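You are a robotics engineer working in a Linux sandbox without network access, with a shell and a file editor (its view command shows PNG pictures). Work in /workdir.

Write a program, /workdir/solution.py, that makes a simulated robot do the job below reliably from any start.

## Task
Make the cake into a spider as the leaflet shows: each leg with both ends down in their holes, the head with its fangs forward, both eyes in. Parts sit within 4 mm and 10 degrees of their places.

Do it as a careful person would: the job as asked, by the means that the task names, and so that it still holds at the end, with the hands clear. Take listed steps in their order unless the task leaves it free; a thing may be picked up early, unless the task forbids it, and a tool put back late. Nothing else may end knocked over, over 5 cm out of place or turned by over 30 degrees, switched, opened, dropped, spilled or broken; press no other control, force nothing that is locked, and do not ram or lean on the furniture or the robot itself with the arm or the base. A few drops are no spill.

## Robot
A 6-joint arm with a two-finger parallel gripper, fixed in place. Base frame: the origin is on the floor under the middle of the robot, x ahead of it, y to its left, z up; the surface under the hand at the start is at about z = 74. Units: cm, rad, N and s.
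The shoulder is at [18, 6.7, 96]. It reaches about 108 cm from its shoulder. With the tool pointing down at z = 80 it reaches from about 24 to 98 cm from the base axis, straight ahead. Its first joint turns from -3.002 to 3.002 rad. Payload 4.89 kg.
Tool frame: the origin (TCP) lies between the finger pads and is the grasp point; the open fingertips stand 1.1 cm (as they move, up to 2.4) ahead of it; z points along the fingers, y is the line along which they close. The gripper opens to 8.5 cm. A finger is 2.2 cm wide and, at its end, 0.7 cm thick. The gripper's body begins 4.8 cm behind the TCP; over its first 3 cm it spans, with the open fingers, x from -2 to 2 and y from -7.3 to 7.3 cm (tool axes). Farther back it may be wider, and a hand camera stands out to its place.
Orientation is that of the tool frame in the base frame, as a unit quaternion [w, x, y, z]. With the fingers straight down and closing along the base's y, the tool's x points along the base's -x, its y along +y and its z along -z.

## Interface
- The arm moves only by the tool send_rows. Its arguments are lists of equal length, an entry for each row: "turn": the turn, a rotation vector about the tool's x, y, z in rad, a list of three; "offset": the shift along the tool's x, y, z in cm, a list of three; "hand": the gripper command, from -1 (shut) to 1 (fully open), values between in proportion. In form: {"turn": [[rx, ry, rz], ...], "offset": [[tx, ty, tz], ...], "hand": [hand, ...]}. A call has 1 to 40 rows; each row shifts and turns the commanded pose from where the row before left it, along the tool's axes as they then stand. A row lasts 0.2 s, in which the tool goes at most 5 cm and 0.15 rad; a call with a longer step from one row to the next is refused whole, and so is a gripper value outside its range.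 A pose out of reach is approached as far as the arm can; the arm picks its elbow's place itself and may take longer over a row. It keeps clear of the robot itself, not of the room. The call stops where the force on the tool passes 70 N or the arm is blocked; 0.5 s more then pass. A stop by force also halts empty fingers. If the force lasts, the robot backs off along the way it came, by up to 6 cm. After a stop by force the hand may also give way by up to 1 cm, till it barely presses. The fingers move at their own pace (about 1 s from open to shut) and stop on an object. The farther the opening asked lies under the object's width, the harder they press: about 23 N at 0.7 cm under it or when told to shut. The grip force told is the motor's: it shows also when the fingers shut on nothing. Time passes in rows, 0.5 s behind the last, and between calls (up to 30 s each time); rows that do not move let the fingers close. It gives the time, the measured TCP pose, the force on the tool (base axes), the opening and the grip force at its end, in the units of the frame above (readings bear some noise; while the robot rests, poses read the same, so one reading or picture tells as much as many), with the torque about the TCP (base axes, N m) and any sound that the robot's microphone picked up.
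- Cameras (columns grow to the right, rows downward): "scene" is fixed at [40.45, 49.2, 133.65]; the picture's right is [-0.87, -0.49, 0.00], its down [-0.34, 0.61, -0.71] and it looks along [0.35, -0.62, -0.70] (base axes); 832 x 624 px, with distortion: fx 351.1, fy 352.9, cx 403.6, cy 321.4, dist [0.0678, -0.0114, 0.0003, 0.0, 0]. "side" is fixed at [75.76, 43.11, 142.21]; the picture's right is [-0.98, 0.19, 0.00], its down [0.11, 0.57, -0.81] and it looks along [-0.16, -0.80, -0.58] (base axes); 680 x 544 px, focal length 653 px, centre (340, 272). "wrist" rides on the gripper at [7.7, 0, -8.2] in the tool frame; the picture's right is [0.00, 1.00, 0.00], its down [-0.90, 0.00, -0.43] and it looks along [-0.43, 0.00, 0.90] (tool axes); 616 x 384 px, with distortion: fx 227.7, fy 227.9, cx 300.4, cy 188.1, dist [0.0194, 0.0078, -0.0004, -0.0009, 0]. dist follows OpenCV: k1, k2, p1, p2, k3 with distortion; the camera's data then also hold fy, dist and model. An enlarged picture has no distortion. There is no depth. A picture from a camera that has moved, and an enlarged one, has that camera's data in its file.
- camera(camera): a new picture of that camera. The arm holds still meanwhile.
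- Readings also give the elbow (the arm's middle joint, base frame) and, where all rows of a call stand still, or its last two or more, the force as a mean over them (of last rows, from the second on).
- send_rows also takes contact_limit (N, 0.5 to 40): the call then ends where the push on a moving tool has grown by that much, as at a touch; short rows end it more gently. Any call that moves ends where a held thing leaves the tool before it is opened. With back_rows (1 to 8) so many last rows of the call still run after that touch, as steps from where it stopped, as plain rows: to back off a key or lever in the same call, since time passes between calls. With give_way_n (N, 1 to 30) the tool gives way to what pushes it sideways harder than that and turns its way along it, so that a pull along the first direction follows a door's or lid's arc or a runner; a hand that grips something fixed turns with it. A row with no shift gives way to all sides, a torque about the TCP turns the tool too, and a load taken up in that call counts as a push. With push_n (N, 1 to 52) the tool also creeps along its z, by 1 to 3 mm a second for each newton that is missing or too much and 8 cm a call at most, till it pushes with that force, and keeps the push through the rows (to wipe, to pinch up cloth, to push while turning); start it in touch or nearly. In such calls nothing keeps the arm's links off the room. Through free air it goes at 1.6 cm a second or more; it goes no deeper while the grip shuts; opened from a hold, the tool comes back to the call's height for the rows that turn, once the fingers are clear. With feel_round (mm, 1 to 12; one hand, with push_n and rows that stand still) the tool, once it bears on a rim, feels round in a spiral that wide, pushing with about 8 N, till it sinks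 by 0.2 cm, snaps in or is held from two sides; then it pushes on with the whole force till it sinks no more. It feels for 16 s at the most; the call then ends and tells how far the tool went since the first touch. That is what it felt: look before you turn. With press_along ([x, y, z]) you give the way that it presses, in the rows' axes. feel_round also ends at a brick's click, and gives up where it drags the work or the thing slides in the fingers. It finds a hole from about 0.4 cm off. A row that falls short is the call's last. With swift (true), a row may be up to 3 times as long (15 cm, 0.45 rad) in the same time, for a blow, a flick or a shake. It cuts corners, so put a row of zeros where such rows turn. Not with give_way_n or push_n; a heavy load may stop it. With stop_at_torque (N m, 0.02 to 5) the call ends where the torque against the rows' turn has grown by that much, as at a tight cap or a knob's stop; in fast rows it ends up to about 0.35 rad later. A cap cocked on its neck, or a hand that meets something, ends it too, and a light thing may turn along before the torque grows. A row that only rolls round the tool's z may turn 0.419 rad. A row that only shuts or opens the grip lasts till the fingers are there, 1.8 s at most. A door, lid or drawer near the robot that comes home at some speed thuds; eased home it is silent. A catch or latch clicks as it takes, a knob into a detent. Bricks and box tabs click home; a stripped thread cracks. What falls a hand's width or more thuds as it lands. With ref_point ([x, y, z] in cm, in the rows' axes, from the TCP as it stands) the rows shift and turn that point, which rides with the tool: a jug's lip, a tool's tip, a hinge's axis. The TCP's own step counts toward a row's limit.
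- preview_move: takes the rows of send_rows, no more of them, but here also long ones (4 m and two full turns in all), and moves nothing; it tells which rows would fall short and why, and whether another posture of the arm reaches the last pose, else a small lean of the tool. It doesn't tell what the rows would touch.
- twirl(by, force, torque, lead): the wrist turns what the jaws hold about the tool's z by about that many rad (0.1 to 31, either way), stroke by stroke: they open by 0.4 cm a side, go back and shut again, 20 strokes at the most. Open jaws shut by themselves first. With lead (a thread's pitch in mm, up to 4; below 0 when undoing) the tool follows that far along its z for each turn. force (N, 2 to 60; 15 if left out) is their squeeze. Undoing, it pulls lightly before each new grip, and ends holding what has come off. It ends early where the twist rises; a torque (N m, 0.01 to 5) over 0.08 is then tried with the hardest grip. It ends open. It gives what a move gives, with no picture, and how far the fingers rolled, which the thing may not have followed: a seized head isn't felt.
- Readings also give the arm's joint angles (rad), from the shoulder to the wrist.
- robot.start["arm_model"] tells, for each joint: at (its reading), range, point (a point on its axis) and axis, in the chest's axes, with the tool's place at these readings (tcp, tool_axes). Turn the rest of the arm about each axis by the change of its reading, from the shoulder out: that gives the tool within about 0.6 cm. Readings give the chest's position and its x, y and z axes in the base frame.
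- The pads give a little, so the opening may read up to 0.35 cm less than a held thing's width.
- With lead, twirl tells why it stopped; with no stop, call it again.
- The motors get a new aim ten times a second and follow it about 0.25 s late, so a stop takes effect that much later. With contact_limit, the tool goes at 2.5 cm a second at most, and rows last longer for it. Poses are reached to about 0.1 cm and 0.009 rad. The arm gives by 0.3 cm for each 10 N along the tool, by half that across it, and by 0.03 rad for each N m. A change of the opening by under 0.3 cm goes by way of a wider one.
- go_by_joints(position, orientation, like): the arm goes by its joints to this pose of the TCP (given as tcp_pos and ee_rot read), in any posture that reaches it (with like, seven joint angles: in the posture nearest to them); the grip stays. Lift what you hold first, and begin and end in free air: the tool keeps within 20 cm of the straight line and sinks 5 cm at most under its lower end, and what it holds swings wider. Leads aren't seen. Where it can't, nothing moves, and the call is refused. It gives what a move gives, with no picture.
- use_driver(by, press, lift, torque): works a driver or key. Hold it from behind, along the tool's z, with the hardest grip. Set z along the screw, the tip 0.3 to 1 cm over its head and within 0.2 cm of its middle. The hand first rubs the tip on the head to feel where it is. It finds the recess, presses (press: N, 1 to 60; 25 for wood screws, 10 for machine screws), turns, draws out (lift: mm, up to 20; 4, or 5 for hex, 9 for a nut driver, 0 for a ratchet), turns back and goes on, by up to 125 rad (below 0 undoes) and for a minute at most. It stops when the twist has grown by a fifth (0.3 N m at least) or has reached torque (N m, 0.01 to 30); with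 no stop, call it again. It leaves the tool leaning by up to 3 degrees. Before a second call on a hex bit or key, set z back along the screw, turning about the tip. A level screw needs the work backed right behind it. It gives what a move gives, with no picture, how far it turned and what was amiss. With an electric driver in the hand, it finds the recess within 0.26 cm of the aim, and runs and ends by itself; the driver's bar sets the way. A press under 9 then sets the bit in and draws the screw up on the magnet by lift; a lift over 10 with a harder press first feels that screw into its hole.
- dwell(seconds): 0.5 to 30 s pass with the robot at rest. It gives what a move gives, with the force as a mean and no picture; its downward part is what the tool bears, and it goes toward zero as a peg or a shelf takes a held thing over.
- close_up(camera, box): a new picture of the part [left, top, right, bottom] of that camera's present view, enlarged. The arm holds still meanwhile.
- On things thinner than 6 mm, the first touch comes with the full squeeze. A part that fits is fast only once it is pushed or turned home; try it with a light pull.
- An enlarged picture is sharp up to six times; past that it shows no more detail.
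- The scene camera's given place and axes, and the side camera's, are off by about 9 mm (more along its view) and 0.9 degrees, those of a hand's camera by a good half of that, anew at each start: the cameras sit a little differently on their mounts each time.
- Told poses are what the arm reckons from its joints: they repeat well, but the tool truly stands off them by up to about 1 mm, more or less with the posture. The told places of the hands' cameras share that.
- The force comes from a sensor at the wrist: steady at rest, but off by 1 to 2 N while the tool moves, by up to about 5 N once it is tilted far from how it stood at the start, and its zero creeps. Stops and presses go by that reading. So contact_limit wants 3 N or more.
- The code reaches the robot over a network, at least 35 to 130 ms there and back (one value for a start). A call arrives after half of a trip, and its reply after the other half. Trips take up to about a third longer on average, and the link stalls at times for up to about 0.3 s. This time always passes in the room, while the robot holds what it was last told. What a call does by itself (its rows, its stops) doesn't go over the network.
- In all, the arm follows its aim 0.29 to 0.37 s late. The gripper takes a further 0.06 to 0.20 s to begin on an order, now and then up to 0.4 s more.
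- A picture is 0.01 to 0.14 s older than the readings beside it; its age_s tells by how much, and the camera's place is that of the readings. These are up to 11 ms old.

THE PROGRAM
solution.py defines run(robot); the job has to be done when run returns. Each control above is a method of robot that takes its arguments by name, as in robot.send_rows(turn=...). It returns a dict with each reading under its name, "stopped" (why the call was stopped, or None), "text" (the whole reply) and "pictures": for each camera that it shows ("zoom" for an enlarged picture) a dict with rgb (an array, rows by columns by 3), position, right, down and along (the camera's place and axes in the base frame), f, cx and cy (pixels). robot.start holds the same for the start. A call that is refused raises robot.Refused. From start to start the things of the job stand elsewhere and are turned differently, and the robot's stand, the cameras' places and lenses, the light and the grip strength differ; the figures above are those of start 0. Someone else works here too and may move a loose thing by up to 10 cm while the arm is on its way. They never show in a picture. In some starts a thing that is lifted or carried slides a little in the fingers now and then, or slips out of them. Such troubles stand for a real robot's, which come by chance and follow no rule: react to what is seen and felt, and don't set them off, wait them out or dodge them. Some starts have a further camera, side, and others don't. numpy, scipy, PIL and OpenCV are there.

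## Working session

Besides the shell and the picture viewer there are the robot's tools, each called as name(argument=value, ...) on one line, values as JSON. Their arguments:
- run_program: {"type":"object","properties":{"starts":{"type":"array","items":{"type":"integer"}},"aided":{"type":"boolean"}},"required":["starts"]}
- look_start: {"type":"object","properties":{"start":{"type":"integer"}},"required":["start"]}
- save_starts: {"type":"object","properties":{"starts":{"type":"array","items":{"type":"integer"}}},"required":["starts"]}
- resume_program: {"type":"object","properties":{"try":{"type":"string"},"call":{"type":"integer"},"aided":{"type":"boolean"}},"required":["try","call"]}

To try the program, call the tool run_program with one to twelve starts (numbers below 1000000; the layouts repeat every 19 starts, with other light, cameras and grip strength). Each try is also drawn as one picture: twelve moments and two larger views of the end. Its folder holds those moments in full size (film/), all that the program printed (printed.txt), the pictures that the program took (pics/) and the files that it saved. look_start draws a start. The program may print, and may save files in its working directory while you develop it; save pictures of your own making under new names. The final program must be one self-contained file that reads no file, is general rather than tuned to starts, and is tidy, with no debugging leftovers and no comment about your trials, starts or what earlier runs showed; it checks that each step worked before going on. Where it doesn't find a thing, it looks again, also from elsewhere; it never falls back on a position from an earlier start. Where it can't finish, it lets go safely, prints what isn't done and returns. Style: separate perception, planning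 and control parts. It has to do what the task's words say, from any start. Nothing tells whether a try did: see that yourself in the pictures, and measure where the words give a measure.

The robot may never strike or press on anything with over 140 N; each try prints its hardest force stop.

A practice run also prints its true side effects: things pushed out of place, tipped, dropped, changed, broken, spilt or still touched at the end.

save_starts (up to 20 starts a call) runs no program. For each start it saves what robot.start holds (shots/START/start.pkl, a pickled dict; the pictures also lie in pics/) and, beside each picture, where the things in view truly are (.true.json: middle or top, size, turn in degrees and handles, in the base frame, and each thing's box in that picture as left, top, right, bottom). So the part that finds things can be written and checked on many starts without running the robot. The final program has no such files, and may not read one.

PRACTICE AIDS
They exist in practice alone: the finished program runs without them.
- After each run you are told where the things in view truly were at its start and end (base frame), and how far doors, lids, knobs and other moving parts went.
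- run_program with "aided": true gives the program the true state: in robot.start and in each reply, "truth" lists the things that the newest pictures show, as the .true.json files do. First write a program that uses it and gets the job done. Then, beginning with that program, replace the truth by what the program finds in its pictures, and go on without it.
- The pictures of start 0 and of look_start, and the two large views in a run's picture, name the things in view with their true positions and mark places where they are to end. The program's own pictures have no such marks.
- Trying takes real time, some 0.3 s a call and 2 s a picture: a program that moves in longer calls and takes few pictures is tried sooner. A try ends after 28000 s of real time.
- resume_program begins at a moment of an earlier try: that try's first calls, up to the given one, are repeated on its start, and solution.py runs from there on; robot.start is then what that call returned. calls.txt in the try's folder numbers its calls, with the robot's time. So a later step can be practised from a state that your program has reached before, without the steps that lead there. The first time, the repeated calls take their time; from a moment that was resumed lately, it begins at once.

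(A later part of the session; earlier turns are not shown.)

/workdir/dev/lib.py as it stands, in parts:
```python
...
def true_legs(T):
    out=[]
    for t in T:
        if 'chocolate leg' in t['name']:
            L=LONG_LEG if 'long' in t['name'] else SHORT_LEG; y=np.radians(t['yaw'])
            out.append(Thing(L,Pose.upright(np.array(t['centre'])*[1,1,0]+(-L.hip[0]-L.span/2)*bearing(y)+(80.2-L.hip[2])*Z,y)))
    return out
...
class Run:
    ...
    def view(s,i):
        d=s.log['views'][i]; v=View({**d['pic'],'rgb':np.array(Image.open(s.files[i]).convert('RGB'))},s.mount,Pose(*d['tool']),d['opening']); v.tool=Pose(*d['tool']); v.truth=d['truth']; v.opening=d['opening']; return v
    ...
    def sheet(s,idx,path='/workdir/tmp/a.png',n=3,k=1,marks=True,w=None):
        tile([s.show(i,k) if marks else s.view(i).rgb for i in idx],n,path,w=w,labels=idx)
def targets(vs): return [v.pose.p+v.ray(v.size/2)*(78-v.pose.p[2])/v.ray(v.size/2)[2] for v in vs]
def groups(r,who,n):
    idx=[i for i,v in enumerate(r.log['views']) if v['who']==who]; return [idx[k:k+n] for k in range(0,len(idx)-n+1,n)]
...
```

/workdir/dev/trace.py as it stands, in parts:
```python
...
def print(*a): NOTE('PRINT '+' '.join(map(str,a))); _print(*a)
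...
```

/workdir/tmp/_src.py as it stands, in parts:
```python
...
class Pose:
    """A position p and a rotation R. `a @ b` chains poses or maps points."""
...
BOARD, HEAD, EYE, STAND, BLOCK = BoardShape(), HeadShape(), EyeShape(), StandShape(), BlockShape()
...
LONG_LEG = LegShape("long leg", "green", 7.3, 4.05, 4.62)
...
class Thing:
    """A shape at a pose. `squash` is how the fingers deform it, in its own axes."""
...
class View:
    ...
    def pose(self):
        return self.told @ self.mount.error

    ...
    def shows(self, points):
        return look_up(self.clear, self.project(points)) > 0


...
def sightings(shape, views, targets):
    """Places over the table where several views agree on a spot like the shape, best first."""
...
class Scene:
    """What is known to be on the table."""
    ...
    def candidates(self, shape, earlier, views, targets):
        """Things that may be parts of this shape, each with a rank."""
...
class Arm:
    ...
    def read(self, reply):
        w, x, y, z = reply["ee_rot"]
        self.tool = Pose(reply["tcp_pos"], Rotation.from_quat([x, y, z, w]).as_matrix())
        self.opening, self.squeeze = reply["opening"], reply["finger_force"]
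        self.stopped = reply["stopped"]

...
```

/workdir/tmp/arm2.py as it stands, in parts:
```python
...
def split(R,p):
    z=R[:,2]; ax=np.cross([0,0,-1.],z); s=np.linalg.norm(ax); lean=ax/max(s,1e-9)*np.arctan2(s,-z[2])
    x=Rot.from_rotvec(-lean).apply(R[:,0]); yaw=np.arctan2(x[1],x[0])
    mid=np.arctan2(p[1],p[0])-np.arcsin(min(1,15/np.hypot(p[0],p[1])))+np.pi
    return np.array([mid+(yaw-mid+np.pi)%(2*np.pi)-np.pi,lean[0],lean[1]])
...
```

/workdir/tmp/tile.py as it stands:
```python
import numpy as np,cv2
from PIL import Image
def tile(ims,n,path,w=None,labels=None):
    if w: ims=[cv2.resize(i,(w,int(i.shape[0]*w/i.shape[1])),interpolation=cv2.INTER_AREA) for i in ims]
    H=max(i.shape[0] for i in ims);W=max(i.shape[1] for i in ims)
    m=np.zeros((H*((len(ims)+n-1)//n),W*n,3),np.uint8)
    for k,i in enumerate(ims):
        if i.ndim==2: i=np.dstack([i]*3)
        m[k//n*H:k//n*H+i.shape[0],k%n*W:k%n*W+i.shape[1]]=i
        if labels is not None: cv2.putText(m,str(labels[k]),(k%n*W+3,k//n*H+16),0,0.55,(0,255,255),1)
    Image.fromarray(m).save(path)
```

run_program(starts=[61,74,75,76,77,78,79,80,81,82,83,84], aided=true)

```text
start 61: the program ran to its end; ended at 655 s after 329 calls; force stops 0; side effects: none; picture: runs/039_start61/film.png
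truly, at the start (base frame, cm): long chocolate leg middle [89.3, -3.9, 80.2], turned 126.0 degrees; short chocolate leg middle [85.9, -7.4, 79.6], turned 126.0 degrees; long chocolate leg middle [81.5, -9.6, 80.2], turned 126.0 degrees; short chocolate leg middle [78.1, -13.0, 79.6], turned 126.0 degrees; long chocolate leg middle [52.9, -50.3, 80.2], turned 136.0 degrees; short chocolate leg middle [50.2, -54.3, 79.6], turned 136.0 degrees; long chocolate leg middle [46.3, -57.2, 80.2], turned 136.0 degrees; short chocolate leg middle [43.5, -61.2, 79.6], turned 136.0 degrees; chocolate spider head middle [38.1, -40.0, 75.7], turned 43.0 degrees; sugar eye middle [31.2, -64.8, 75.5], turned 5.0 degrees; sugar eye middle [34.5, -56.7, 75.5], turned 25.0 degrees; cake board middle [64.5, -33.3, 78.4], turned -135.0 degrees; drying block middle [83.2, -7.8, 77.1], turned -144.0 degrees
truly, at the end (base frame, cm): long chocolate leg middle [65.7, -23.9, 80.2], turned 77.0 degrees; short chocolate leg middle [68.9, -26.4, 79.6], turned 50.0 degrees; long chocolate leg middle [72.4, -33.6, 80.2], turned -7.0 degrees; short chocolate leg middle [71.1, -29.6, 79.6], turned 20.0 degrees; long chocolate leg middle [64.7, -41.3, 80.2], turned -82.0 degrees; short chocolate leg middle [60.8, -40.0, 79.6], turned -110.0 degrees; long chocolate leg middle [55.1, -34.5, 80.2], turned -168.0 degrees; short chocolate leg middle [57.6, -37.8, 79.6], turned -138.0 degrees; chocolate spider head middle [60.8, -29.7, 80.6], turned -134.0 degrees; sugar eye middle [61.5, -28.8, 82.8], turned -70.0 degrees; sugar eye middle [59.9, -30.3, 82.8], turned 61.0 degrees; cake board middle [64.5, -33.3, 78.4], turned -135.0 degrees; leaflet middle [80.9, -49.9, 87.3], turned -136.0 degrees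; drying block middle [83.2, -7.8, 77.1], turned -144.0 degrees; drying block middle [47.6, -55.2, 77.1], turned -134.0 degrees; topper stand middle [32.2, -47.5, 75.1], turned -138.0 degrees
The spider is complete.

start 74: the program ran to its end; ended at 665 s after 331 calls; force stops 0; side effects: none; picture: runs/039_start74/film.png
truly, at the start (base frame, cm): long chocolate leg middle [88.4, -15.0, 80.2], turned 108.0 degrees; short chocolate leg middle [84.0, -17.3, 79.6], turned 108.0 degrees; long chocolate leg middle [79.2, -18.0, 80.2], turned 108.0 degrees; short chocolate leg middle [74.9, -20.3, 79.6], turned 108.0 degrees; long chocolate leg middle [49.1, -68.5, 80.2], turned 141.0 degrees; short chocolate leg middle [46.7, -72.8, 79.6], turned 141.0 degrees; long chocolate leg middle [43.0, -76.0, 80.2], turned 141.0 degrees; short chocolate leg middle [40.6, -80.2, 79.6], turned 141.0 degrees; chocolate spider head middle [31.3, -70.1, 75.7], turned 122.0 degrees; sugar eye middle [20.7, -59.2, 75.5], turned 121.0 degrees; sugar eye middle [36.3, -47.7, 75.5], turned -29.0 degrees; drying block middle [81.4, -16.8, 77.1], turned -162.0 degrees
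truly, at the end (base frame, cm): long chocolate leg middle [62.1, -34.5, 80.2], turned 77.0 degrees; short chocolate leg middle [65.3, -37.1, 79.6], turned 49.0 degrees; long chocolate leg middle [68.9, -44.2, 80.2], turned -7.0 degrees; short chocolate leg middle [67.6, -40.3, 79.6], turned 21.0 degrees; long chocolate leg middle [61.2, -51.9, 80.2], turned -83.0 degrees; short chocolate leg middle [57.2, -50.6, 79.6], turned -111.0 degrees; long chocolate leg middle [51.5, -45.1, 80.2], turned -167.0 degrees; short chocolate leg middle [54.1, -48.4, 79.6], turned -138.0 degrees; chocolate spider head middle [57.3, -40.4, 80.6], turned -134.0 degrees; sugar eye middle [58.0, -39.4, 82.8], turned 56.0 degrees; sugar eye middle [56.3, -41.1, 82.8], turned -28.0 degrees; cake board middle [61.0, -44.0, 78.4], turned -135.0 degrees; leaflet middle [78.0, -61.1, 87.3], turned -135.0 degrees; drying block middle [81.4, -16.8, 77.1], turned -162.0 degrees; topper stand middle [34.3, -62.1, 75.1], turned -146.0 degrees; drying block middle [44.2, -73.8, 77.1], turned -129.0 degrees
The spider is complete.

start 75: the program ran to its end; ended at 742 s after 389 calls; force stops 0; side effects: none; picture: runs/039_start75/film.png
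truly, at the start (base frame, cm): long chocolate leg middle [92.7, -7.3, 80.2], turned 132.0 degrees; short chocolate leg middle [89.7, -11.1, 79.6], turned 132.0 degrees; long chocolate leg middle [85.6, -13.7, 80.2], turned 132.0 degrees; short chocolate leg middle [82.6, -17.5, 79.6], turned 132.0 degrees; long chocolate leg middle [50.0, -48.7, 80.2], turned 126.0 degrees; short chocolate leg middle [46.6, -52.2, 79.6], turned 126.0 degrees; long chocolate leg middle [42.3, -54.4, 80.2], turned 126.0 degrees; short chocolate leg middle [38.9, -57.9, 79.6], turned 126.0 degrees; chocolate spider head middle [36.3, -33.7, 75.8], turned 123.0 degrees; sugar eye middle [28.0, -52.5, 75.5], turned 33.0 degrees; sugar eye middle [34.7, -63.6, 75.5], turned -170.0 degrees; cake board middle [61.0, -29.8, 78.4], turned -135.0 degrees
truly, at the end (base frame, cm): long chocolate leg middle [62.1, -20.4, 80.2], turned 77.0 degrees; short chocolate leg middle [65.4, -22.9, 79.6], turned 49.0 degrees; long chocolate leg middle [68.9, -30.0, 80.2], turned -7.0 degrees; short chocolate leg middle [67.6, -26.1, 79.6], turned 21.0 degrees; long chocolate leg middle [61.2, -37.7, 80.2], turned -83.0 degrees; short chocolate leg middle [57.3, -36.5, 79.6], turned -112.0 degrees; long chocolate leg middle [51.5, -30.9, 80.2], turned -167.0 degrees; short chocolate leg middle [54.1, -34.2, 79.6], turned -139.0 degrees; chocolate spider head middle [57.2, -26.1, 80.6], turned -136.0 degrees; sugar eye middle [56.3, -26.7, 82.8], turned 65.0 degrees; sugar eye middle [58.0, -25.2, 82.8], turned -24.0 degrees; cake board middle [61.0, -29.8, 78.4], turned -135.0 degrees; leaflet middle [77.1, -46.6, 87.3], turned -134.0 degrees; drying block middle [87.1, -11.8, 77.1], turned -138.0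 degrees; topper stand middle [34.0, -41.2, 75.1], turned -147.0 degrees; drying block middle [43.9, -52.6, 77.1], turned -144.0 degrees
front right long leg: a part does not sit in its place
The spider is complete.

start 76: the program ran to its end; ended at 672 s after 331 calls; force stops 0; side effects: none; picture: runs/039_start76/film.png
truly, at the start (base frame, cm): long chocolate leg middle [88.9, -7.5, 80.2], turned 105.0 degrees; short chocolate leg middle [84.5, -9.6, 79.6], turned 105.0 degrees; long chocolate leg middle [79.7, -10.0, 80.2], turned 105.0 degrees; short chocolate leg middle [75.3, -12.1, 79.6], turned 105.0 degrees; long chocolate leg middle [53.1, -53.2, 80.2], turned 133.0 degrees; short chocolate leg middle [50.1, -57.1, 79.6], turned 132.0 degrees; long chocolate leg middle [46.0, -59.7, 80.2], turned 133.0 degrees; short chocolate leg middle [43.0, -63.6, 79.6], turned 132.0 degrees; chocolate spider head middle [46.1, -43.6, 75.8], turned 17.0 degrees; sugar eye middle [33.3, -68.4, 75.5], turned 3.0 degrees; sugar eye middle [25.5, -51.4, 75.5], turned 155.0 degrees; topper stand middle [38.0, -48.7, 75.1], turned -149.0 degrees; drying block middle [47.5, -57.8, 77.1], turned -138.0 degrees
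truly, at the end (base frame, cm): long chocolate leg middle [65.6, -23.9, 80.2], turned 77.0 degrees; short chocolate leg middle [68.9, -26.5, 79.6], turned 49.0 degrees; long chocolate leg middle [72.4, -33.6, 80.2], turned -7.0 degrees; short chocolate leg middle [71.1, -29.6, 79.6], turned 20.0 degrees; long chocolate leg middle [64.7, -41.3, 80.2], turned -83.0 degrees; short chocolate leg middle [60.8, -40.0, 79.6], turned -112.0 degrees; long chocolate leg middle [55.1, -34.6, 80.2], turned -167.0 degrees; short chocolate leg middle [57.6, -37.8, 79.6], turned -139.0 degrees; chocolate spider head middle [60.8, -29.6, 80.6], turned -133.0 degrees; sugar eye middle [61.5, -28.7, 82.8], turned 108.0 degrees; sugar eye middle [59.9, -30.3, 82.8], turned -170.0 degrees; cake board middle [64.5, -33.4, 78.4], turned -135.0 degrees; leaflet middle [81.0, -50.8, 87.3], turned -134.0 degrees; drying block middle [81.9, -9.0, 77.1], turned -165.0 degrees; topper stand middle [38.0, -48.7, 75.1], turned -149.0 degrees; drying block middle [47.5, -57.8, 77.1], turned -138.0 degrees
The spider is complete.

start 77: the program ran to its end; ended at 786 s after 390 calls; force stops 0; side effects: none; picture: runs/039_start77/film.png
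truly, at the start (base frame, cm): long chocolate leg middle [88.4, -5.4, 80.2], turned 128.0 degrees; short chocolate leg middle [85.2, -9.0, 79.6], turned 128.0 degrees; long chocolate leg middle [80.9, -11.3, 80.2], turned 128.0 degrees; short chocolate leg middle [77.6, -14.9, 79.6], turned 128.0 degrees; long chocolate leg middle [49.8, -55.6, 80.2], turned 138.0 degrees; short chocolate leg middle [47.2, -59.7, 79.6], turned 138.0 degrees; long chocolate leg middle [43.4, -62.7, 80.2], turned 138.0 degrees; short chocolate leg middle [40.8, -66.8, 79.6], turned 138.0 degrees; chocolate spider head middle [24.7, -49.9, 75.9], turned 23.0 degrees; sugar eye middle [33.2, -40.5, 75.5], turned -90.0 degrees; sugar eye middle [37.1, -75.8, 75.5], turned -53.0 degrees; topper stand middle [33.3, -50.2, 75.1], turned -135.0 degrees; drying block middle [44.6, -60.6, 77.1], turned -132.0 degrees; cake board middle [61.0, -36.9, 78.4], turned -135.0 degrees
truly, at the end (base frame, cm): long chocolate leg middle [62.1, -27.4, 80.2], turned 77.0 degrees; short chocolate leg middle [65.4, -30.0, 79.6], turned 49.0 degrees; long chocolate leg middle [68.9, -37.1, 80.2], turned -7.0 degrees; short chocolate leg middle [67.6, -33.1, 79.6], turned 20.0 degrees; long chocolate leg middle [61.2, -44.8, 80.2], turned -83.0 degrees; short chocolate leg middle [57.3, -43.5, 79.6], turned -111.0 degrees; long chocolate leg middle [51.5, -38.0, 80.2], turned -167.0 degrees; short chocolate leg middle [54.1, -41.3, 79.6], turned -139.0 degrees; chocolate spider head middle [57.2, -33.2, 80.6], turned -136.0 degrees; sugar eye middle [56.2, -33.8, 82.8], turned -72.0 degrees; sugar eye middle [58.0, -32.2, 82.8], turned -146.0 degrees; cake board middle [61.0, -36.9, 78.4], turned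 -135.0 degrees; leaflet middle [77.2, -54.1, 87.3], turned -133.0 degrees; drying block middle [82.5, -9.5, 77.1], turned -142.0 degrees; drying block middle [44.6, -60.6, 77.1], turned -132.0 degrees; topper stand middle [33.3, -50.2, 75.1], turned -135.0 degrees
front right short leg: a part does not sit in its place
The spider is complete.

start 78: the program ran to its end; ended at 650 s after 328 calls; force stops 0; side effects: none; picture: runs/039_start78/film.png
truly, at the start (base frame, cm): long chocolate leg middle [84.8, 6.4, 80.2], turned 147.0 degrees; short chocolate leg middle [82.9, 1.9, 79.6], turned 147.0 degrees; long chocolate leg middle [79.6, -1.6, 80.2], turned 147.0 degrees; short chocolate leg middle [77.6, -6.1, 79.6], turned 147.0 degrees; long chocolate leg middle [46.0, -39.2, 80.2], turned 139.0 degrees; short chocolate leg middle [43.4, -43.3, 79.6], turned 139.0 degrees; long chocolate leg middle [39.7, -46.4, 80.2], turned 139.0 degrees; short chocolate leg middle [37.1, -50.6, 79.6], turned 139.0 degrees; chocolate spider head middle [37.2, -63.2, 75.9], turned 49.0 degrees; sugar eye middle [49.6, -50.5, 75.5], turned 143.0 degrees; sugar eye middle [26.7, -35.0, 75.5], turned 123.0 degrees; topper stand middle [33.2, -36.0, 75.1], turned -135.0 degrees; drying block middle [40.9, -44.3, 77.1], turned -131.0 degrees; cake board middle [61.0, -22.7, 78.4], turned -135.0 degrees
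truly, at the end (base frame, cm): long chocolate leg middle [62.1, -13.3, 80.2], turned 77.0 degrees; short chocolate leg middle [65.4, -15.8, 79.6], turned 50.0 degrees; long chocolate leg middle [68.9, -23.0, 80.2], turned -7.0 degrees; short chocolate leg middle [67.6, -19.0, 79.6], turned 20.0 degrees; long chocolate leg middle [61.2, -30.6, 80.2], turned -83.0 degrees; short chocolate leg middle [57.2, -29.4, 79.6], turned -110.0 degrees; long chocolate leg middle [51.5, -23.9, 80.2], turned -166.0 degrees; short chocolate leg middle [54.1, -27.1, 79.6], turned -139.0 degrees; chocolate spider head middle [57.3, -19.0, 80.6], turned -136.0 degrees; sugar eye middle [56.3, -19.7, 82.8], turned 171.0 degrees; sugar eye middle [57.9, -18.1, 82.8], turned -160.0 degrees; cake board middle [61.0, -22.7, 78.4], turned -135.0 degrees; leaflet middle [80.1, -36.3, 87.3], turned -135.0 degrees; drying block middle [80.5, 0.6, 77.1], turned -123.0 degrees; drying block middle [40.9, -44.3, 77.1], turned -131.0 degrees; topper stand middle [33.2, -36.0, 75.1], turned -135.0 degrees
The spider is complete.

start 79: the program ran to its end; ended at 650 s after 326 calls; force stops 0; side effects: none; picture: runs/039_start79/film.png
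truly, at the start (base frame, cm): long chocolate leg middle [96.4, -14.4, 80.2], turned 117.0 degrees; short chocolate leg middle [92.5, -17.3, 79.6], turned 117.0 degrees; long chocolate leg middle [87.9, -18.8, 80.2], turned 117.0 degrees; short chocolate leg middle [83.9, -21.7, 79.6], turned 117.0 degrees; long chocolate leg middle [48.3, -57.8, 80.2], turned 137.0 degrees; short chocolate leg middle [45.7, -61.9, 79.6], turned 137.0 degrees; long chocolate leg middle [41.8, -64.9, 80.2], turned 137.0 degrees; short chocolate leg middle [39.2, -68.9, 79.6], turned 137.0 degrees; chocolate spider head middle [24.8, -65.2, 75.9], turned -132.0 degrees; sugar eye middle [26.2, -57.8, 75.5], turned 134.0 degrees; sugar eye middle [43.2, -48.1, 75.5], turned -49.0 degrees; food pen middle [95.9, 11.7, 80.8], turned -45.0 degrees; marker cap middle [88.9, 4.8, 74.5], turned 25.0 degrees; pen stand middle [95.8, 11.7, 76.8], turned -135.0 degrees
truly, at the end (base frame, cm): long chocolate leg middle [62.1, -27.4, 80.2], turned 77.0 degrees; short chocolate leg middle [65.4, -30.0, 79.6], turned 49.0 degrees; long chocolate leg middle [68.9, -37.1, 80.2], turned -6.0 degrees; short chocolate leg middle [67.6, -33.2, 79.6], turned 22.0 degrees; long chocolate leg middle [61.2, -44.8, 80.2], turned -83.0 degrees; short chocolate leg middle [57.3, -43.5, 79.6], turned -111.0 degrees; long chocolate leg middle [51.5, -38.0, 80.2], turned -167.0 degrees; short chocolate leg middle [54.1, -41.3, 79.6], turned -139.0 degrees; chocolate spider head middle [57.2, -33.2, 80.6], turned -134.0 degrees; sugar eye middle [57.8, -32.2, 82.8], turned 122.0 degrees; sugar eye middle [56.3, -33.9, 82.8], turned -30.0 degrees; cake board middle [61.0, -36.9, 78.4], turned -135.0 degrees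; leaflet middle [78.6, -53.5, 87.3], turned -135.0 degrees; drying block middle [89.8, -17.3, 77.1], turned -153.0 degrees; topper stand middle [33.3, -50.2, 75.1], turned -135.0 degrees; drying block middle [43.1, -62.8, 77.1], turned -133.0 degrees
The spider is complete.

start 80: the program ran to its end; ended at 653 s after 330 calls; force stops 0; side effects: none; picture: runs/039_start80/film.png
truly, at the start (base frame, cm): long chocolate leg middle [89.3, -3.9, 80.2], turned 126.0 degrees; short chocolate leg middle [85.9, -7.4, 79.6], turned 126.0 degrees; long chocolate leg middle [81.5, -9.6, 80.2], turned 126.0 degrees; short chocolate leg middle [78.1, -13.0, 79.6], turned 126.0 degrees; long chocolate leg middle [52.9, -50.3, 80.2], turned 136.0 degrees; short chocolate leg middle [50.2, -54.3, 79.6], turned 136.0 degrees; long chocolate leg middle [46.3, -57.2, 80.2], turned 136.0 degrees; short chocolate leg middle [43.5, -61.2, 79.6], turned 136.0 degrees; chocolate spider head middle [38.1, -40.0, 75.7], turned 43.0 degrees; sugar eye middle [31.2, -64.8, 75.5], turned 5.0 degrees; sugar eye middle [34.5, -56.7, 75.5], turned 25.0 degrees; cake board middle [64.5, -33.3, 78.4], turned -135.0 degrees
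truly, at the end (base frame, cm): long chocolate leg middle [65.7, -23.8, 80.2], turned 78.0 degrees; short chocolate leg middle [68.9, -26.4, 79.6], turned 49.0 degrees; long chocolate leg middle [72.4, -33.6, 80.2], turned -6.0 degrees; short chocolate leg middle [71.1, -29.6, 79.6], turned 22.0 degrees; long chocolate leg middle [64.8, -41.2, 80.2], turned -83.0 degrees; short chocolate leg middle [60.8, -40.0, 79.6], turned -110.0 degrees; long chocolate leg middle [55.1, -34.5, 80.2], turned -167.0 degrees; short chocolate leg middle [57.6, -37.7, 79.6], turned -139.0 degrees; chocolate spider head middle [60.8, -29.7, 80.6], turned -136.0 degrees; sugar eye middle [61.4, -28.8, 82.8], turned 119.0 degrees; sugar eye middle [59.9, -30.4, 82.8], turned 49.0 degrees; cake board middle [64.5, -33.4, 78.4], turned -135.0 degrees; leaflet middle [80.9, -49.9, 87.3], turned -136.0 degrees; drying block middle [83.2, -7.8, 77.1], turned -144.0 degrees; drying block middle [47.6, -55.2, 77.1], turned -134.0 degrees; topper stand middle [32.2, -47.5, 75.1], turned -138.0 degrees
The spider is complete.

start 81: the program ran to its end; ended at 653 s after 336 calls; force stops 0; side effects: none; picture: runs/039_start81/film.png
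truly, at the start (base frame, cm): long chocolate leg middle [78.2, -25.0, 80.2], turned 172.0 degrees; short chocolate leg middle [78.3, -29.9, 79.6], turned 172.0 degrees; long chocolate leg middle [76.8, -34.5, 80.2], turned 172.0 degrees; short chocolate leg middle [76.9, -39.4, 79.6], turned 172.0 degrees; long chocolate leg middle [42.9, -68.3, 80.2], turned 140.0 degrees; short chocolate leg middle [40.4, -72.5, 79.6], turned 140.0 degrees; long chocolate leg middle [36.7, -75.7, 80.2], turned 140.0 degrees; short chocolate leg middle [34.2, -79.9, 79.6], turned 140.0 degrees; chocolate spider head middle [16.9, -74.9, 75.9], turned -162.0 degrees; sugar eye middle [23.7, -87.5, 75.5], turned -117.0 degrees; sugar eye middle [35.5, -59.8, 75.5], turned -15.0 degrees; cake board middle [53.9, -51.1, 78.4], turned -135.0 degrees; drying block middle [76.7, -32.1, 77.1], turned -98.0 degrees; marker cap middle [81.9, -9.3, 74.5], turned 25.0 degrees; leaflet middle [71.0, -68.1, 87.3], turned -135.0 degrees
truly, at the end (base frame, cm): long chocolate leg middle [55.1, -41.6, 80.2], turned 77.0 degrees; short chocolate leg middle [58.3, -44.2, 79.6], turned 49.0 degrees; long chocolate leg middle [61.8, -51.3, 80.2], turned -7.0 degrees; short chocolate leg middle [60.5, -47.3, 79.6], turned 21.0 degrees; long chocolate leg middle [54.1, -59.0, 80.2], turned -82.0 degrees; short chocolate leg middle [50.2, -57.7, 79.6], turned -111.0 degrees; long chocolate leg middle [44.4, -52.2, 80.2], turned -167.0 degrees; short chocolate leg middle [47.0, -55.4, 79.6], turned -139.0 degrees; chocolate spider head middle [50.1, -47.4, 80.6], turned -136.0 degrees; sugar eye middle [50.8, -46.4, 82.8], turned -136.0 degrees; sugar eye middle [49.1, -48.1, 82.8], turned -53.0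 degrees; cake board middle [53.9, -51.1, 78.4], turned -135.0 degrees; leaflet middle [71.0, -68.1, 87.3], turned -135.0 degrees; drying block middle [76.7, -32.1, 77.1], turned -98.0 degrees; drying block middle [37.9, -73.5, 77.1], turned -130.0 degrees; topper stand middle [26.2, -64.3, 75.1], turned -135.0 degrees
The spider is complete.

start 82: the program ran to its end; ended at 662 s after 335 calls; force stops 0; side effects: none; picture: runs/039_start82/film.png
truly, at the start (base frame, cm): long chocolate leg middle [91.3, -6.1, 80.2], turned 121.0 degrees; short chocolate leg middle [87.6, -9.3, 79.6], turned 121.0 degrees; long chocolate leg middle [83.1, -11.1, 80.2], turned 121.0 degrees; short chocolate leg middle [79.4, -14.2, 79.6], turned 121.0 degrees; long chocolate leg middle [55.4, -55.3, 80.2], turned 139.0 degrees; short chocolate leg middle [52.8, -59.4, 79.6], turned 139.0 degrees; long chocolate leg middle [49.0, -62.5, 80.2], turned 139.0 degrees; short chocolate leg middle [46.5, -66.6, 79.6], turned 139.0 degrees; chocolate spider head middle [33.8, -71.5, 75.9], turned 66.0 degrees; sugar eye middle [37.7, -43.8, 75.5], turned 68.0 degrees; sugar eye middle [47.0, -41.4, 75.5], turned 136.0 degrees
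truly, at the end (base frame, cm): long chocolate leg middle [69.1, -27.4, 80.2], turned 77.0 degrees; short chocolate leg middle [72.5, -30.0, 79.6], turned 49.0 degrees; long chocolate leg middle [75.9, -37.1, 80.2], turned -7.0 degrees; short chocolate leg middle [74.7, -33.2, 79.6], turned 21.0 degrees; long chocolate leg middle [68.3, -44.8, 80.2], turned -83.0 degrees; short chocolate leg middle [64.3, -43.5, 79.6], turned -110.0 degrees; long chocolate leg middle [58.6, -38.0, 80.2], turned -167.0 degrees; short chocolate leg middle [61.1, -41.3, 79.6], turned -139.0 degrees; chocolate spider head middle [64.4, -33.2, 80.6], turned -133.0 degrees; sugar eye middle [65.0, -32.3, 82.8], turned 147.0 degrees; sugar eye middle [63.5, -33.9, 82.8], turned 151.0 degrees; cake board middle [68.0, -36.9, 78.4], turned -135.0 degrees; leaflet middle [88.2, -50.7, 87.3], turned -135.0 degrees; drying block middle [84.9, -9.4, 77.1], turned -149.0 degrees; drying block middle [50.3, -60.4, 77.1], turned -131.0 degrees; topper stand middle [40.3, -50.2, 75.1], turned -135.0 degrees
The spider is complete.

start 83: the program ran to its end; ended at 1002 s after 498 calls; force stops 0; side effects: none; picture: runs/039_start83/film.png
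truly, at the start (base frame, cm): long chocolate leg middle [68.0, -8.3, 80.2], turned 159.0 degrees; short chocolate leg middle [67.0, -13.0, 79.6], turned 159.0 degrees; long chocolate leg middle [64.5, -17.2, 80.2], turned 159.0 degrees; short chocolate leg middle [63.6, -22.0, 79.6], turned 159.0 degrees; long chocolate leg middle [36.7, -65.1, 80.2], turned 118.0 degrees; short chocolate leg middle [32.8, -68.1, 79.6], turned 117.0 degrees; long chocolate leg middle [28.2, -69.6, 80.2], turned 118.0 degrees; short chocolate leg middle [24.3, -72.5, 79.6], turned 117.0 degrees; chocolate spider head middle [24.3, -47.2, 75.7], turned 83.0 degrees; sugar eye middle [14.3, -66.7, 75.5], turned 37.0 degrees; sugar eye middle [13.7, -59.8, 75.5], turned -127.0 degrees; drying block middle [65.0, -14.8, 77.1], turned -111.0 degrees; cake board middle [50.4, -40.4, 78.4], turned -135.0 degrees
truly, at the end (base frame, cm): long chocolate leg middle [51.5, -30.9, 80.2], turned 77.0 degrees; short chocolate leg middle [57.0, -36.7, 79.6], turned 20.0 degrees; long chocolate leg middle [58.3, -40.6, 80.2], turned -7.0 degrees; short chocolate leg middle [43.5, -44.8, 79.6], turned -139.0 degrees; long chocolate leg middle [50.6, -48.3, 80.2], turned -83.0 degrees; short chocolate leg middle [46.7, -47.1, 79.6], turned -111.0 degrees; long chocolate leg middle [40.9, -41.5, 80.2], turned -167.0 degrees; short chocolate leg middle [54.8, -33.5, 79.6], turned 49.0 degrees; chocolate spider head middle [46.7, -36.8, 80.6], turned -135.0 degrees; sugar eye middle [45.8, -37.4, 82.8], turned 84.0 degrees; sugar eye middle [47.4, -35.8, 82.8], turned 75.0 degrees; cake board middle [50.4, -40.4, 78.4], turned -135.0 degrees; leaflet middle [67.5, -57.5, 87.3], turned -135.0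 degrees; drying block middle [65.0, -14.8, 77.1], turned -111.0 degrees; topper stand middle [23.7, -53.8, 75.1], turned -141.0 degrees; drying block middle [30.1, -68.1, 77.1], turned -153.0 degrees
front right long leg: no long leg to take
front right long leg: no long leg to take
left eye: the eye is no longer where it was
right eye: the eye cannot be set in as it is held
The spider is complete.

start 84: the program ran to its end; ended at 751 s after 373 calls; force stops 0; side effects: none; picture: runs/039_start84/film.png
truly, at the start (base frame, cm): long chocolate leg middle [95.2, -13.5, 80.2], turned 167.0 degrees; short chocolate leg middle [94.9, -18.4, 79.6], turned 167.0 degrees; long chocolate leg middle [93.0, -22.9, 80.2], turned 167.0 degrees; short chocolate leg middle [92.7, -27.7, 79.6], turned 167.0 degrees; long chocolate leg middle [53.7, -59.8, 80.2], turned 140.0 degrees; short chocolate leg middle [51.2, -64.0, 79.6], turned 140.0 degrees; long chocolate leg middle [47.6, -67.2, 80.2], turned 140.0 degrees; short chocolate leg middle [45.1, -71.4, 79.6], turned 140.0 degrees; chocolate spider head middle [23.0, -68.9, 75.9], turned 63.0 degrees; sugar eye middle [34.7, -71.8, 75.5], turned 30.0 degrees; sugar eye middle [40.9, -43.4, 75.5], turned -15.0 degrees; topper stand middle [36.8, -53.7, 75.1], turned -135.0 degrees
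truly, at the end (base frame, cm): long chocolate leg middle [65.6, -30.9, 80.2], turned 77.0 degrees; short chocolate leg middle [68.9, -33.5, 79.6], turned 49.0 degrees; long chocolate leg middle [72.4, -40.6, 80.2], turned -7.0 degrees; short chocolate leg middle [71.1, -36.7, 79.6], turned 22.0 degrees; long chocolate leg middle [64.7, -48.3, 80.2], turned -83.0 degrees; short chocolate leg middle [60.8, -47.1, 79.6], turned -111.0 degrees; long chocolate leg middle [55.0, -41.6, 80.2], turned -167.0 degrees; short chocolate leg middle [57.6, -44.8, 79.6], turned -138.0 degrees; chocolate spider head middle [60.8, -36.7, 80.6], turned -136.0 degrees; sugar eye middle [61.5, -35.8, 82.8], turned 119.0 degrees; sugar eye middle [59.8, -37.4, 82.8], turned 6.0 degrees; cake board middle [64.5, -40.4, 78.4], turned -135.0 degrees; leaflet middle [81.6, -57.5, 87.3], turned -135.0 degrees; drying block middle [93.1, -20.4, 77.1], turned -103.0 degrees; drying block middle [48.8, -65.1, 77.1], turned -130.0 degrees; topper stand middle [36.8, -53.7, 75.1], turned -135.0 degrees
head: the head is no longer where it was
The spider is complete.
```

```bash
cd /workdir && python dev/brief.py '039_start7[57]' '039_start8[34]' | grep -v -E "^[A-Z]+ t[0-9]+ c[0-9]+ L[0-9]+: (F[0-9.]+ )+(h[7-9][0-9] |h100 |stop )+OK(d0.3)?$" | grep -v -E "^  (end|PRINT The spider|survey 8 legs)" | cut -c1-260; sed -n 345,356p runs/037_start61/calls.txt | cut -c1-150
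```

```text
##### 039_start75
RLLL t231 c131 L26: F0.38 h93 h83 h91(v44 -0.0,-0.0,0.1 r0,6,0) h90 h88(v46 0.0,0.0,0.6 r0,0,0) OK
  PRINT front right long leg: a part does not sit in its place
  survey 0 legs; long leg [ 61.3 -37.8 85.2] t3; head [ 36. -33.3 76.3] t46; eye [ 27.9 -52.4 76. ] t0; eye [ 34.7 -63.5 76. ] t0 stand=True
  inspect: long leg [ 61.27 -37.82  85.23] t2
  inspect: head [ 35.94 -33.32  76.43] t46
  inspect: eye [ 27.94 -52.44  76.04] t0
  inspect: eye [ 34.67 -63.54  76.04] t0
RE t683 c361 L0: F0.72 h68(v111 0.0,-0.0,0.1 r3,-4,0) h78 h86(v113 -0.0,0.1,0.1 r-2,3,-0) h82 OKd0.3
##### 039_start77
RLSL t59 c36 L26: F0.56 h90 h83 h93 h79(v22 0.0,-0.0,0.5 r0,0,0) OK
  review short leg v38 q0.91 [-0.28, 0.02, 0.38] [-0.1, -2.8, 0.2]
  PRINT front right short leg: a part does not sit in its place
  survey 4 legs; short leg [ 57.2 -43.7 84.1] t2; head [ 24.7 -49.9 76.7] t0; eye [ 37.2 -75.8 76. ] t0; eye [ 33.2 -40.5 76. ] t0 stand=True
  inspect: short leg [ 57.25 -43.68  84.16] t3
RLLL t354 c192 L26: F0.30 h90 h95 h97(v67 -0.0,0.0,0.0 r1,3,0) h97 h88 OK
  inspect: head [ 24.67 -49.86  76.69] t0
H t551 c295 L0: SLIP F0.86 h89 h96 h95 h98(v95 -0.0,-0.0,0.2 r0,-1,-0) OK
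  inspect: eye [ 33.21 -40.49  75.99] t0
  inspect: eye [ 37.11 -75.79  75.99] t0
RE t716 c362 L0: F0.94 h84 h67 h70 h78 OK
##### 039_start83
  survey 7 legs; head [ 23.9 -47.1 76.3] t42; eye [ 14.2 -66.7 76. ] t0; eye [ 13.7 -59.8 76. ] t0 stand=True
RLLL t231 c131 L26: F0.32 h78 h57(v43 0.0,0.0,0.0 r0,0,0) h100(v44 -0.0,0.0,-0.0 r0,5,0) h99 h94 OK
  PRINT front right long leg: no long leg to take
  survey 0 legs; head [ 23.9 -47.1 76.2] t42; eye [ 14.3 -66.7 76. ] t0; eye [ 13.7 -59.9 76. ] t0 stand=True
  PRINT front right long leg: no long leg to take
  survey 1 legs; head [ 23.8 -47.1 76.3] t43; eye [ 14.2 -66.8 76. ] t0; eye [ 13.7 -59.9 76. ] t0 stand=True
  inspect: head [ 23.86 -47.02  76.38] t44
H t496 c284 L23: F1.12 h81 h87 h74 SLIP h75 OK
  inspect: eye [ 13.75 -59.85  76.  ] t0
LE t575 c320 L0: c2(v103 0.1,-0.0,0.0)
  PRINT left eye: the eye is no longer where it was
  survey 0 legs; eye [ 7.2 -64.4 75.1] t98; eye [ 14.2 -66.8 76. ] t0 stand=True
  inspect: eye [  7.22 -64.42  75.05] t97
  inspect: eye [ 14.33 -66.8   76.  ] t0
  inspect: eye [  7.21 -64.43  75.08] t98
RE t756 c391 L46: F0.82 h77
  PRINT right eye: the eye cannot be set in as it is held h82
  survey 0 legs; eye [ 7.1 -64.3 75. ] t100 stand=True
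  inspect: eye [  7.12 -64.31  75.03] t97
  NOTE bare v148 [  8. -67.  74.] True
SE t872 c443 L46: F0.86 h70 h16(v151 0.0,0.0,0.0 r0,0,0)
  inspect: eye [  7.58 -67.03  76.  ] t0
RE t941 c470 L0: F1.16 h80 h92 h88 stop h90(v159 0.0,-0.0,0.2 r1,-0,-0) OKd0.3
##### 039_start84
RRSL t144 c81 L26: F0.56 h96 h94 h95(v31 0.0,-0.1,0.0 r-1,5,-0) h95 h91 OK
  inspect: head [ 23.13 -68.99  76.8 ] t0
H t440 c243 L0: c0(v69 0.0,0.0,0.0)
  PRINT head: the head is no longer where it was
  survey 0 legs; head [ 26.7 -61.2 76.6] t81; eye [ 41. -43.5 76.1] t0; eye [ 34.8 -71.9 76.1] t0 stand=True
  inspect: head [ 26.74 -61.08  76.47] t44
H t515 c278 L23: SLIP SLIP F1.84 h78 h81 h83(v88 -0.1,0.0,-0.3 r-2,1,-0) SLIP h81 OK
  inspect: eye [ 41.02 -43.49  76.1 ] t0
LE t606 c315 L0: F0.48 h88 h90 h92 h97(v100 0.0,0.0,0.2 r0,-0,0) OK
  inspect: eye [ 34.82 -71.94  76.1 ] t0
345 696.7 s close_up
346 698.4 s send_rows
347 700.9 s send_rows
348 704.0 s send_rows
349 704.1 s close_up
350 709.4 s send_rows
351 709.5 s close_up
352 718.2 s send_rows
353 719.6 s send_rows
354 719.7 s close_up
355 752.0 s send_rows
356 758.1 s send_rows
```

```bash
cd /workdir && grep -A17 "== rear left short leg" runs/039_start77/trace.txt | cut -c1-140 | grep -v opening; grep -A15 "== rear left long leg" runs/039_start75/trace.txt | cut -c1-140| grep -v opening; grep "review long" runs/039_start75/trace.txt | head -4; python - <<'E'
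import glob,re,numpy as np
L=[]
for f in glob.glob('/workdir/runs/03[679]_*/trace.txt'):
    cur=None
    for l in open(f):
        if l.startswith('=='): cur=l.split(' t=')[0][3:]
        if l.startswith('  lower') and 'ok=True' in l:
            o=[float(x) for x in re.findall(r'-?\d+\.?\d*',l.split('off=')[1])]; d=float(l.split('drop=')[1][:3]); L.append((cur.split()[-1],o[2]-d,f.split('/')[-2],cur))
for k in('leg','head','eye'):
    a=np.array([x[1] for x in L if x[0]==k]); print(k,len(a),np.percentile(a,[0,5,50,95,99,100]).round(2),[(round(x[1],2),x[2],x[3]) for x in L if x[0]==k and x[1]>.17])
E
```

```text
== rear left short leg t=59.4 call=36 from [ 46.9 -59.4  83.7] lean=26
  fit confirm short leg v18 q=0.97 d=[0.01 0.02 0.  ] r=[0.2 0.  0.6]
  creep(0.5, 4.0) left=[-0.01 -0.02  0.01] rot=0.2 f=[-0.4, -0.8, 0.9] sq=0.1
  creep(0.3, 4.0) left=[-0.   -0.03 -0.07] rot=0.2 f=[-0.7, -1.1, 1.8] sq=0.0
  mean squeeze 0.56
  held short leg v19 q=0.90 d=[0. 0. 0.] r=[0. 0. 0.] z=86.21
  held short leg v20 q=0.83 d=[0. 0. 0.] r=[0. 0. 0.] z=96.36
  fit watch_place cake board v20 q=0.87 d=[ 0.01 -0.03  0.01] r=[-0.   0.   0.1]
  held short leg v21 q=0.93 d=[-0.01  0.03  0.01] r=[-0.   1.   0.1] z=87.30
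  fit watch_place cake board v21 q=0.97 d=[-0.03  0.03  0.01] r=[-0.  -0.  -0.1]
  creep(0.3, 4.0) left=[0.04 0.03 0.03] rot=0.5 f=[-0.9, 0.7, 1.4] sq=0.5
  creep(0.2, 4.0, 0.0) left=[ 0.01 -0.   -0.01] rot=0.4 f=[-0.7, 0.1, 2.0] sq=1.0
  held short leg v22 q=0.79 d=[ 0.  -0.   0.5] r=[0. 0. 0.] z=84.12
  fit watch_place cake board v22 q=0.84 d=[ 0.03 -0.01  0.01] r=[ 0. -0. -0.]
  lower drop=0.0 stir=0.0 ok=True off=[ 0.   -0.01  0.39]
--
== rear left short leg t=301.0 call=163 from [ 57.3 -43.7  84.2] lean=26
  fit confirm short leg v56 q=0.95 d=[ 0.01 -0.01 -0.02] r=[0.6 0.2 0.4]
  creep(0.5, 4.0) left=[ 0.12 -0.01  0.01] rot=0.5 f=[-1.6, 0.6, 2.0] sq=0.1
  creep(0.3, 4.0) left=[-0.04 -0.02 -0.04] rot=0.3 f=[-1.1, 0.8, 2.8] sq=0.0
  mean squeeze 0.62
  held short leg v57 q=0.95 d=[0. 0. 0.] r=[0. 0. 0.] z=86.73
  held short leg v58 q=0.85 d=[0. 0. 0.] r=[0. 0. 0.] z=96.37
  fit watch_place cake board v58 q=0.83 d=[ 0.   -0.01  0.01] r=[-0.  0.  0.]
  held short leg v59 q=0.95 d=[-0.    0.03 -0.03] r=[0.1 0.7 0.1] z=87.15
  fit watch_place cake board v59 q=0.94 d=[0.   0.02 0.01] r=[-0.  -0.  -0.1]
  creep(0.3, 4.0) left=[-0.01 -0.01  0.04] rot=0.4 f=[-0.2, 0.7, 2.4] sq=0.2
  creep(0.2, 4.0, 0.0) left=[-0.01 -0.05  0.01] rot=0.4 f=[-1.3, 0.0, 2.1] sq=0.2
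  held short leg v60 q=0.86 d=[0. 0. 0.] r=[0. 0. 0.] z=83.65
  fit watch_place cake board v60 q=0.84 d=[-0.   -0.01  0.01] r=[ 0. -0.  0.]
  lower drop=0.0 stir=0.0 ok=True off=[-0.01 -0.05 -0.09]
== rear left long leg t=231.1 call=131 from [ 49.7 -48.2  84.9] lean=26
  fit confirm long leg v41 q=0.95 d=[ 0.06  0.04 -0.  ] r=[-0.1 -0.  -0.5]
  creep(0.5, 4.0) left=[ 0.04  0.01 -0.02] rot=0.2 f=[1.3, -0.4, -0.2] sq=0.0
  creep(0.3, 4.0) left=[ 0.   -0.01  0.02] rot=0.4 f=[2.0, -0.5, -0.1] sq=0.0
  mean squeeze 0.38
  held long leg v42 q=0.93 d=[0. 0. 0.] r=[0. 0. 0.] z=87.36
  held long leg v43 q=0.83 d=[0. 0. 0.] r=[0. 0. 0.] z=97.59
  fit watch_place cake board v43 q=0.81 d=[0.02 0.06 0.01] r=[-0.  -0.   0.1]
  held long leg v44 q=0.91 d=[-0.01 -0.04  0.06] r=[0.3 5.9 0.1] z=88.39
  fit watch_place cake board v44 q=0.85 d=[-0.01 -0.03  0.01] r=[-0. -0.  0.]
  held long leg v45 q=0.90 d=[-0.    0.02 -0.01] r=[-0.1 -0.7  0.1] z=88.40
  fit watch_place cake board v45 q=0.89 d=[-0.01 -0.02  0.01] r=[-0. -0. -0.]
  creep(0.3, 4.0) left=[-0.03  0.03  0.02] rot=0.4 f=[-0.6, 0.4, -0.9] sq=0.6
  creep(0.2, 4.0, 0.0) left=[ 0.07 -0.05 -0.  ] rot=0.4 f=[-0.8, 0.4, -0.5] sq=0.6
--
== rear left long leg t=448.7 call=259 from [ 61.3 -37.8  85.2] lean=26
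  fit confirm long leg v80 q=0.95 d=[ 0.01 -0.03 -0.01] r=[-0.2  0.  -0.1]
  creep(0.5, 4.0) left=[ 0.03 -0.04  0.02] rot=0.2 f=[-0.6, -0.1, -0.9] sq=0.1
  creep(0.3, 4.0) left=[ 0.04 -0.07 -0.03] rot=0.3 f=[-0.5, 0.4, -0.4] sq=0.0
  mean squeeze 0.30
  held long leg v81 q=0.76 d=[0. 0. 0.] r=[0. 0. 0.] z=87.71
  held long leg v82 q=0.88 d=[0. 0. 0.] r=[0. 0. 0.] z=97.53
  fit watch_place cake board v82 q=0.70 d=[0.02 0.02 0.01] r=[-0. -0.  0.]
  held long leg v83 q=0.91 d=[-0.   -0.03  0.02] r=[-0.1 -0.3  0.1] z=88.36
  fit watch_place cake board v83 q=0.88 d=[-0.01 -0.01  0.01] r=[-0.  -0.   0.1]
  creep(0.3, 4.0) left=[-0.06 -0.03  0.  ] rot=0.1 f=[-0.5, 0.3, -0.7] sq=0.5
  creep(0.2, 4.0, 0.0) left=[0.   0.05 0.09] rot=0.1 f=[-0.4, 0.0, -0.9] sq=0.5
  held long leg v84 q=0.84 d=[0. 0. 0.] r=[0. 0. 0.] z=84.86
  fit watch_place cake board v84 q=0.82 d=[-0.03  0.    0.01] r=[-0. -0.  0.]
  fit review long leg v62 q=0.92 d=[-0.25  0.19  0.17] r=[-0.5 -2.5 -0. ]
  fit review long leg v62 q=0.97 d=[-0.08  0.04  0.01] r=[-0.4  0.1  0.9]
  fit review long leg v62 q=0.97 d=[-0.03 -0.06 -0.13] r=[ 0.6  0.  -0.3]
  fit review long leg v62 q=0.95 d=[-0.05  0.05 -0.01] r=[-0.2  0.  -0.1]
leg 290 [-0.22 -0.16 -0.09 -0.02  0.04  0.45] [(0.24, '039_start78', 'front right long leg'), (0.45, '039_start75', 'rear left long leg'), (0.39, '039_start77', 'rear left short leg')]
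head 36 [-0.13 -0.08  0.01  0.3   0.34  0.35] [(0.31, '036_start58', 'head'), (0.3, '039_start83', 'head'), (0.2, '036_start68', 'head'), (0.35, '039_start84', 'head')]
eye 71 [-0.34 -0.29 -0.12  0.13  0.18  0.19] [(0.19, '036_start59', 'left eye')]
```

```bash
cd /workdir && cat > tmp/t83.py <<'E'
exec(open('/workdir/dev/lib.py').read())
r=Run('039_start83'); G=groups(r,'survey',12); f=[f for f in r.fits if f['who']=='calibrate'][-1]
print([l for l in open(r.dir+'/trace.txt') if l.startswith('survey')][0])
sc=Scene(Thing(BOARD,Pose(*f['pose']))); vs=[r.view(i) for i in G[0]]
T=[]
for v in vs:
    for t in v.truth:
        if 'long' in t['name'] and t['centre'] not in [o['centre'] for o in T]: T.append(t)
legs=true_legs(T)
for l in legs: print('true',l.pose.p,[i for i,v in enumerate(vs) if v.shows(l.pose.p[None])[0]])
print([(p.round(1),round(s,2)) for p,s in sightings(LONG_LEG,vs,targets(vs))])
for q,p in sc.candidates(LONG_LEG,[],vs,targets(vs)): print(round(q,2),p.pose.p,np.degrees(p.pose.tilt))
r.sheet(G[0],n=4,marks=False,w=460)
E
python tmp/t83.py
```

```text
survey: short leg [ 66.7 -13.   83.7] t0; short leg [ 32.6 -67.8  83.7] t0; short leg [ 24.1 -72.2  83.7] t0; short leg [ 63.2 -21.9  83.7] t0; long leg [ 28.  -69.2  84.8] t0; long leg [ 64.1 -17.1  84.8] t0; long leg [ 36.5 -64.8  84.8] t0; head [ 23.9 -47.1  76.3] t42; eye [ 14.2 -66.7  76. ] t0; eye [ 13.7 -59.8  76. ] t0 stand=True

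true [67.627 -8.157 84.82 ] [1]
true [ 64.127 -17.057  84.82 ] [0, 1, 2, 3]
true [ 36.512 -64.747  84.82 ] [6, 8, 9, 10, 11]
true [ 28.012 -69.247  84.82 ] [5, 6, 7, 8, 9, 10, 11]
[(array([ 28. , -69.2,  84.8]), np.float64(1.72)), (array([ 64.4, -17.2,  84.5]), np.float64(0.88)), (array([ 36.5, -64.7,  85. ]), np.float64(0.8))]
1.27 [ 27.966 -69.201  84.839] 0.08215879066836
1.23 [ 64.127 -17.06   84.804] 0.895900655391647
1.18 [ 36.485 -64.812  84.82 ] 1.506742947524634
```

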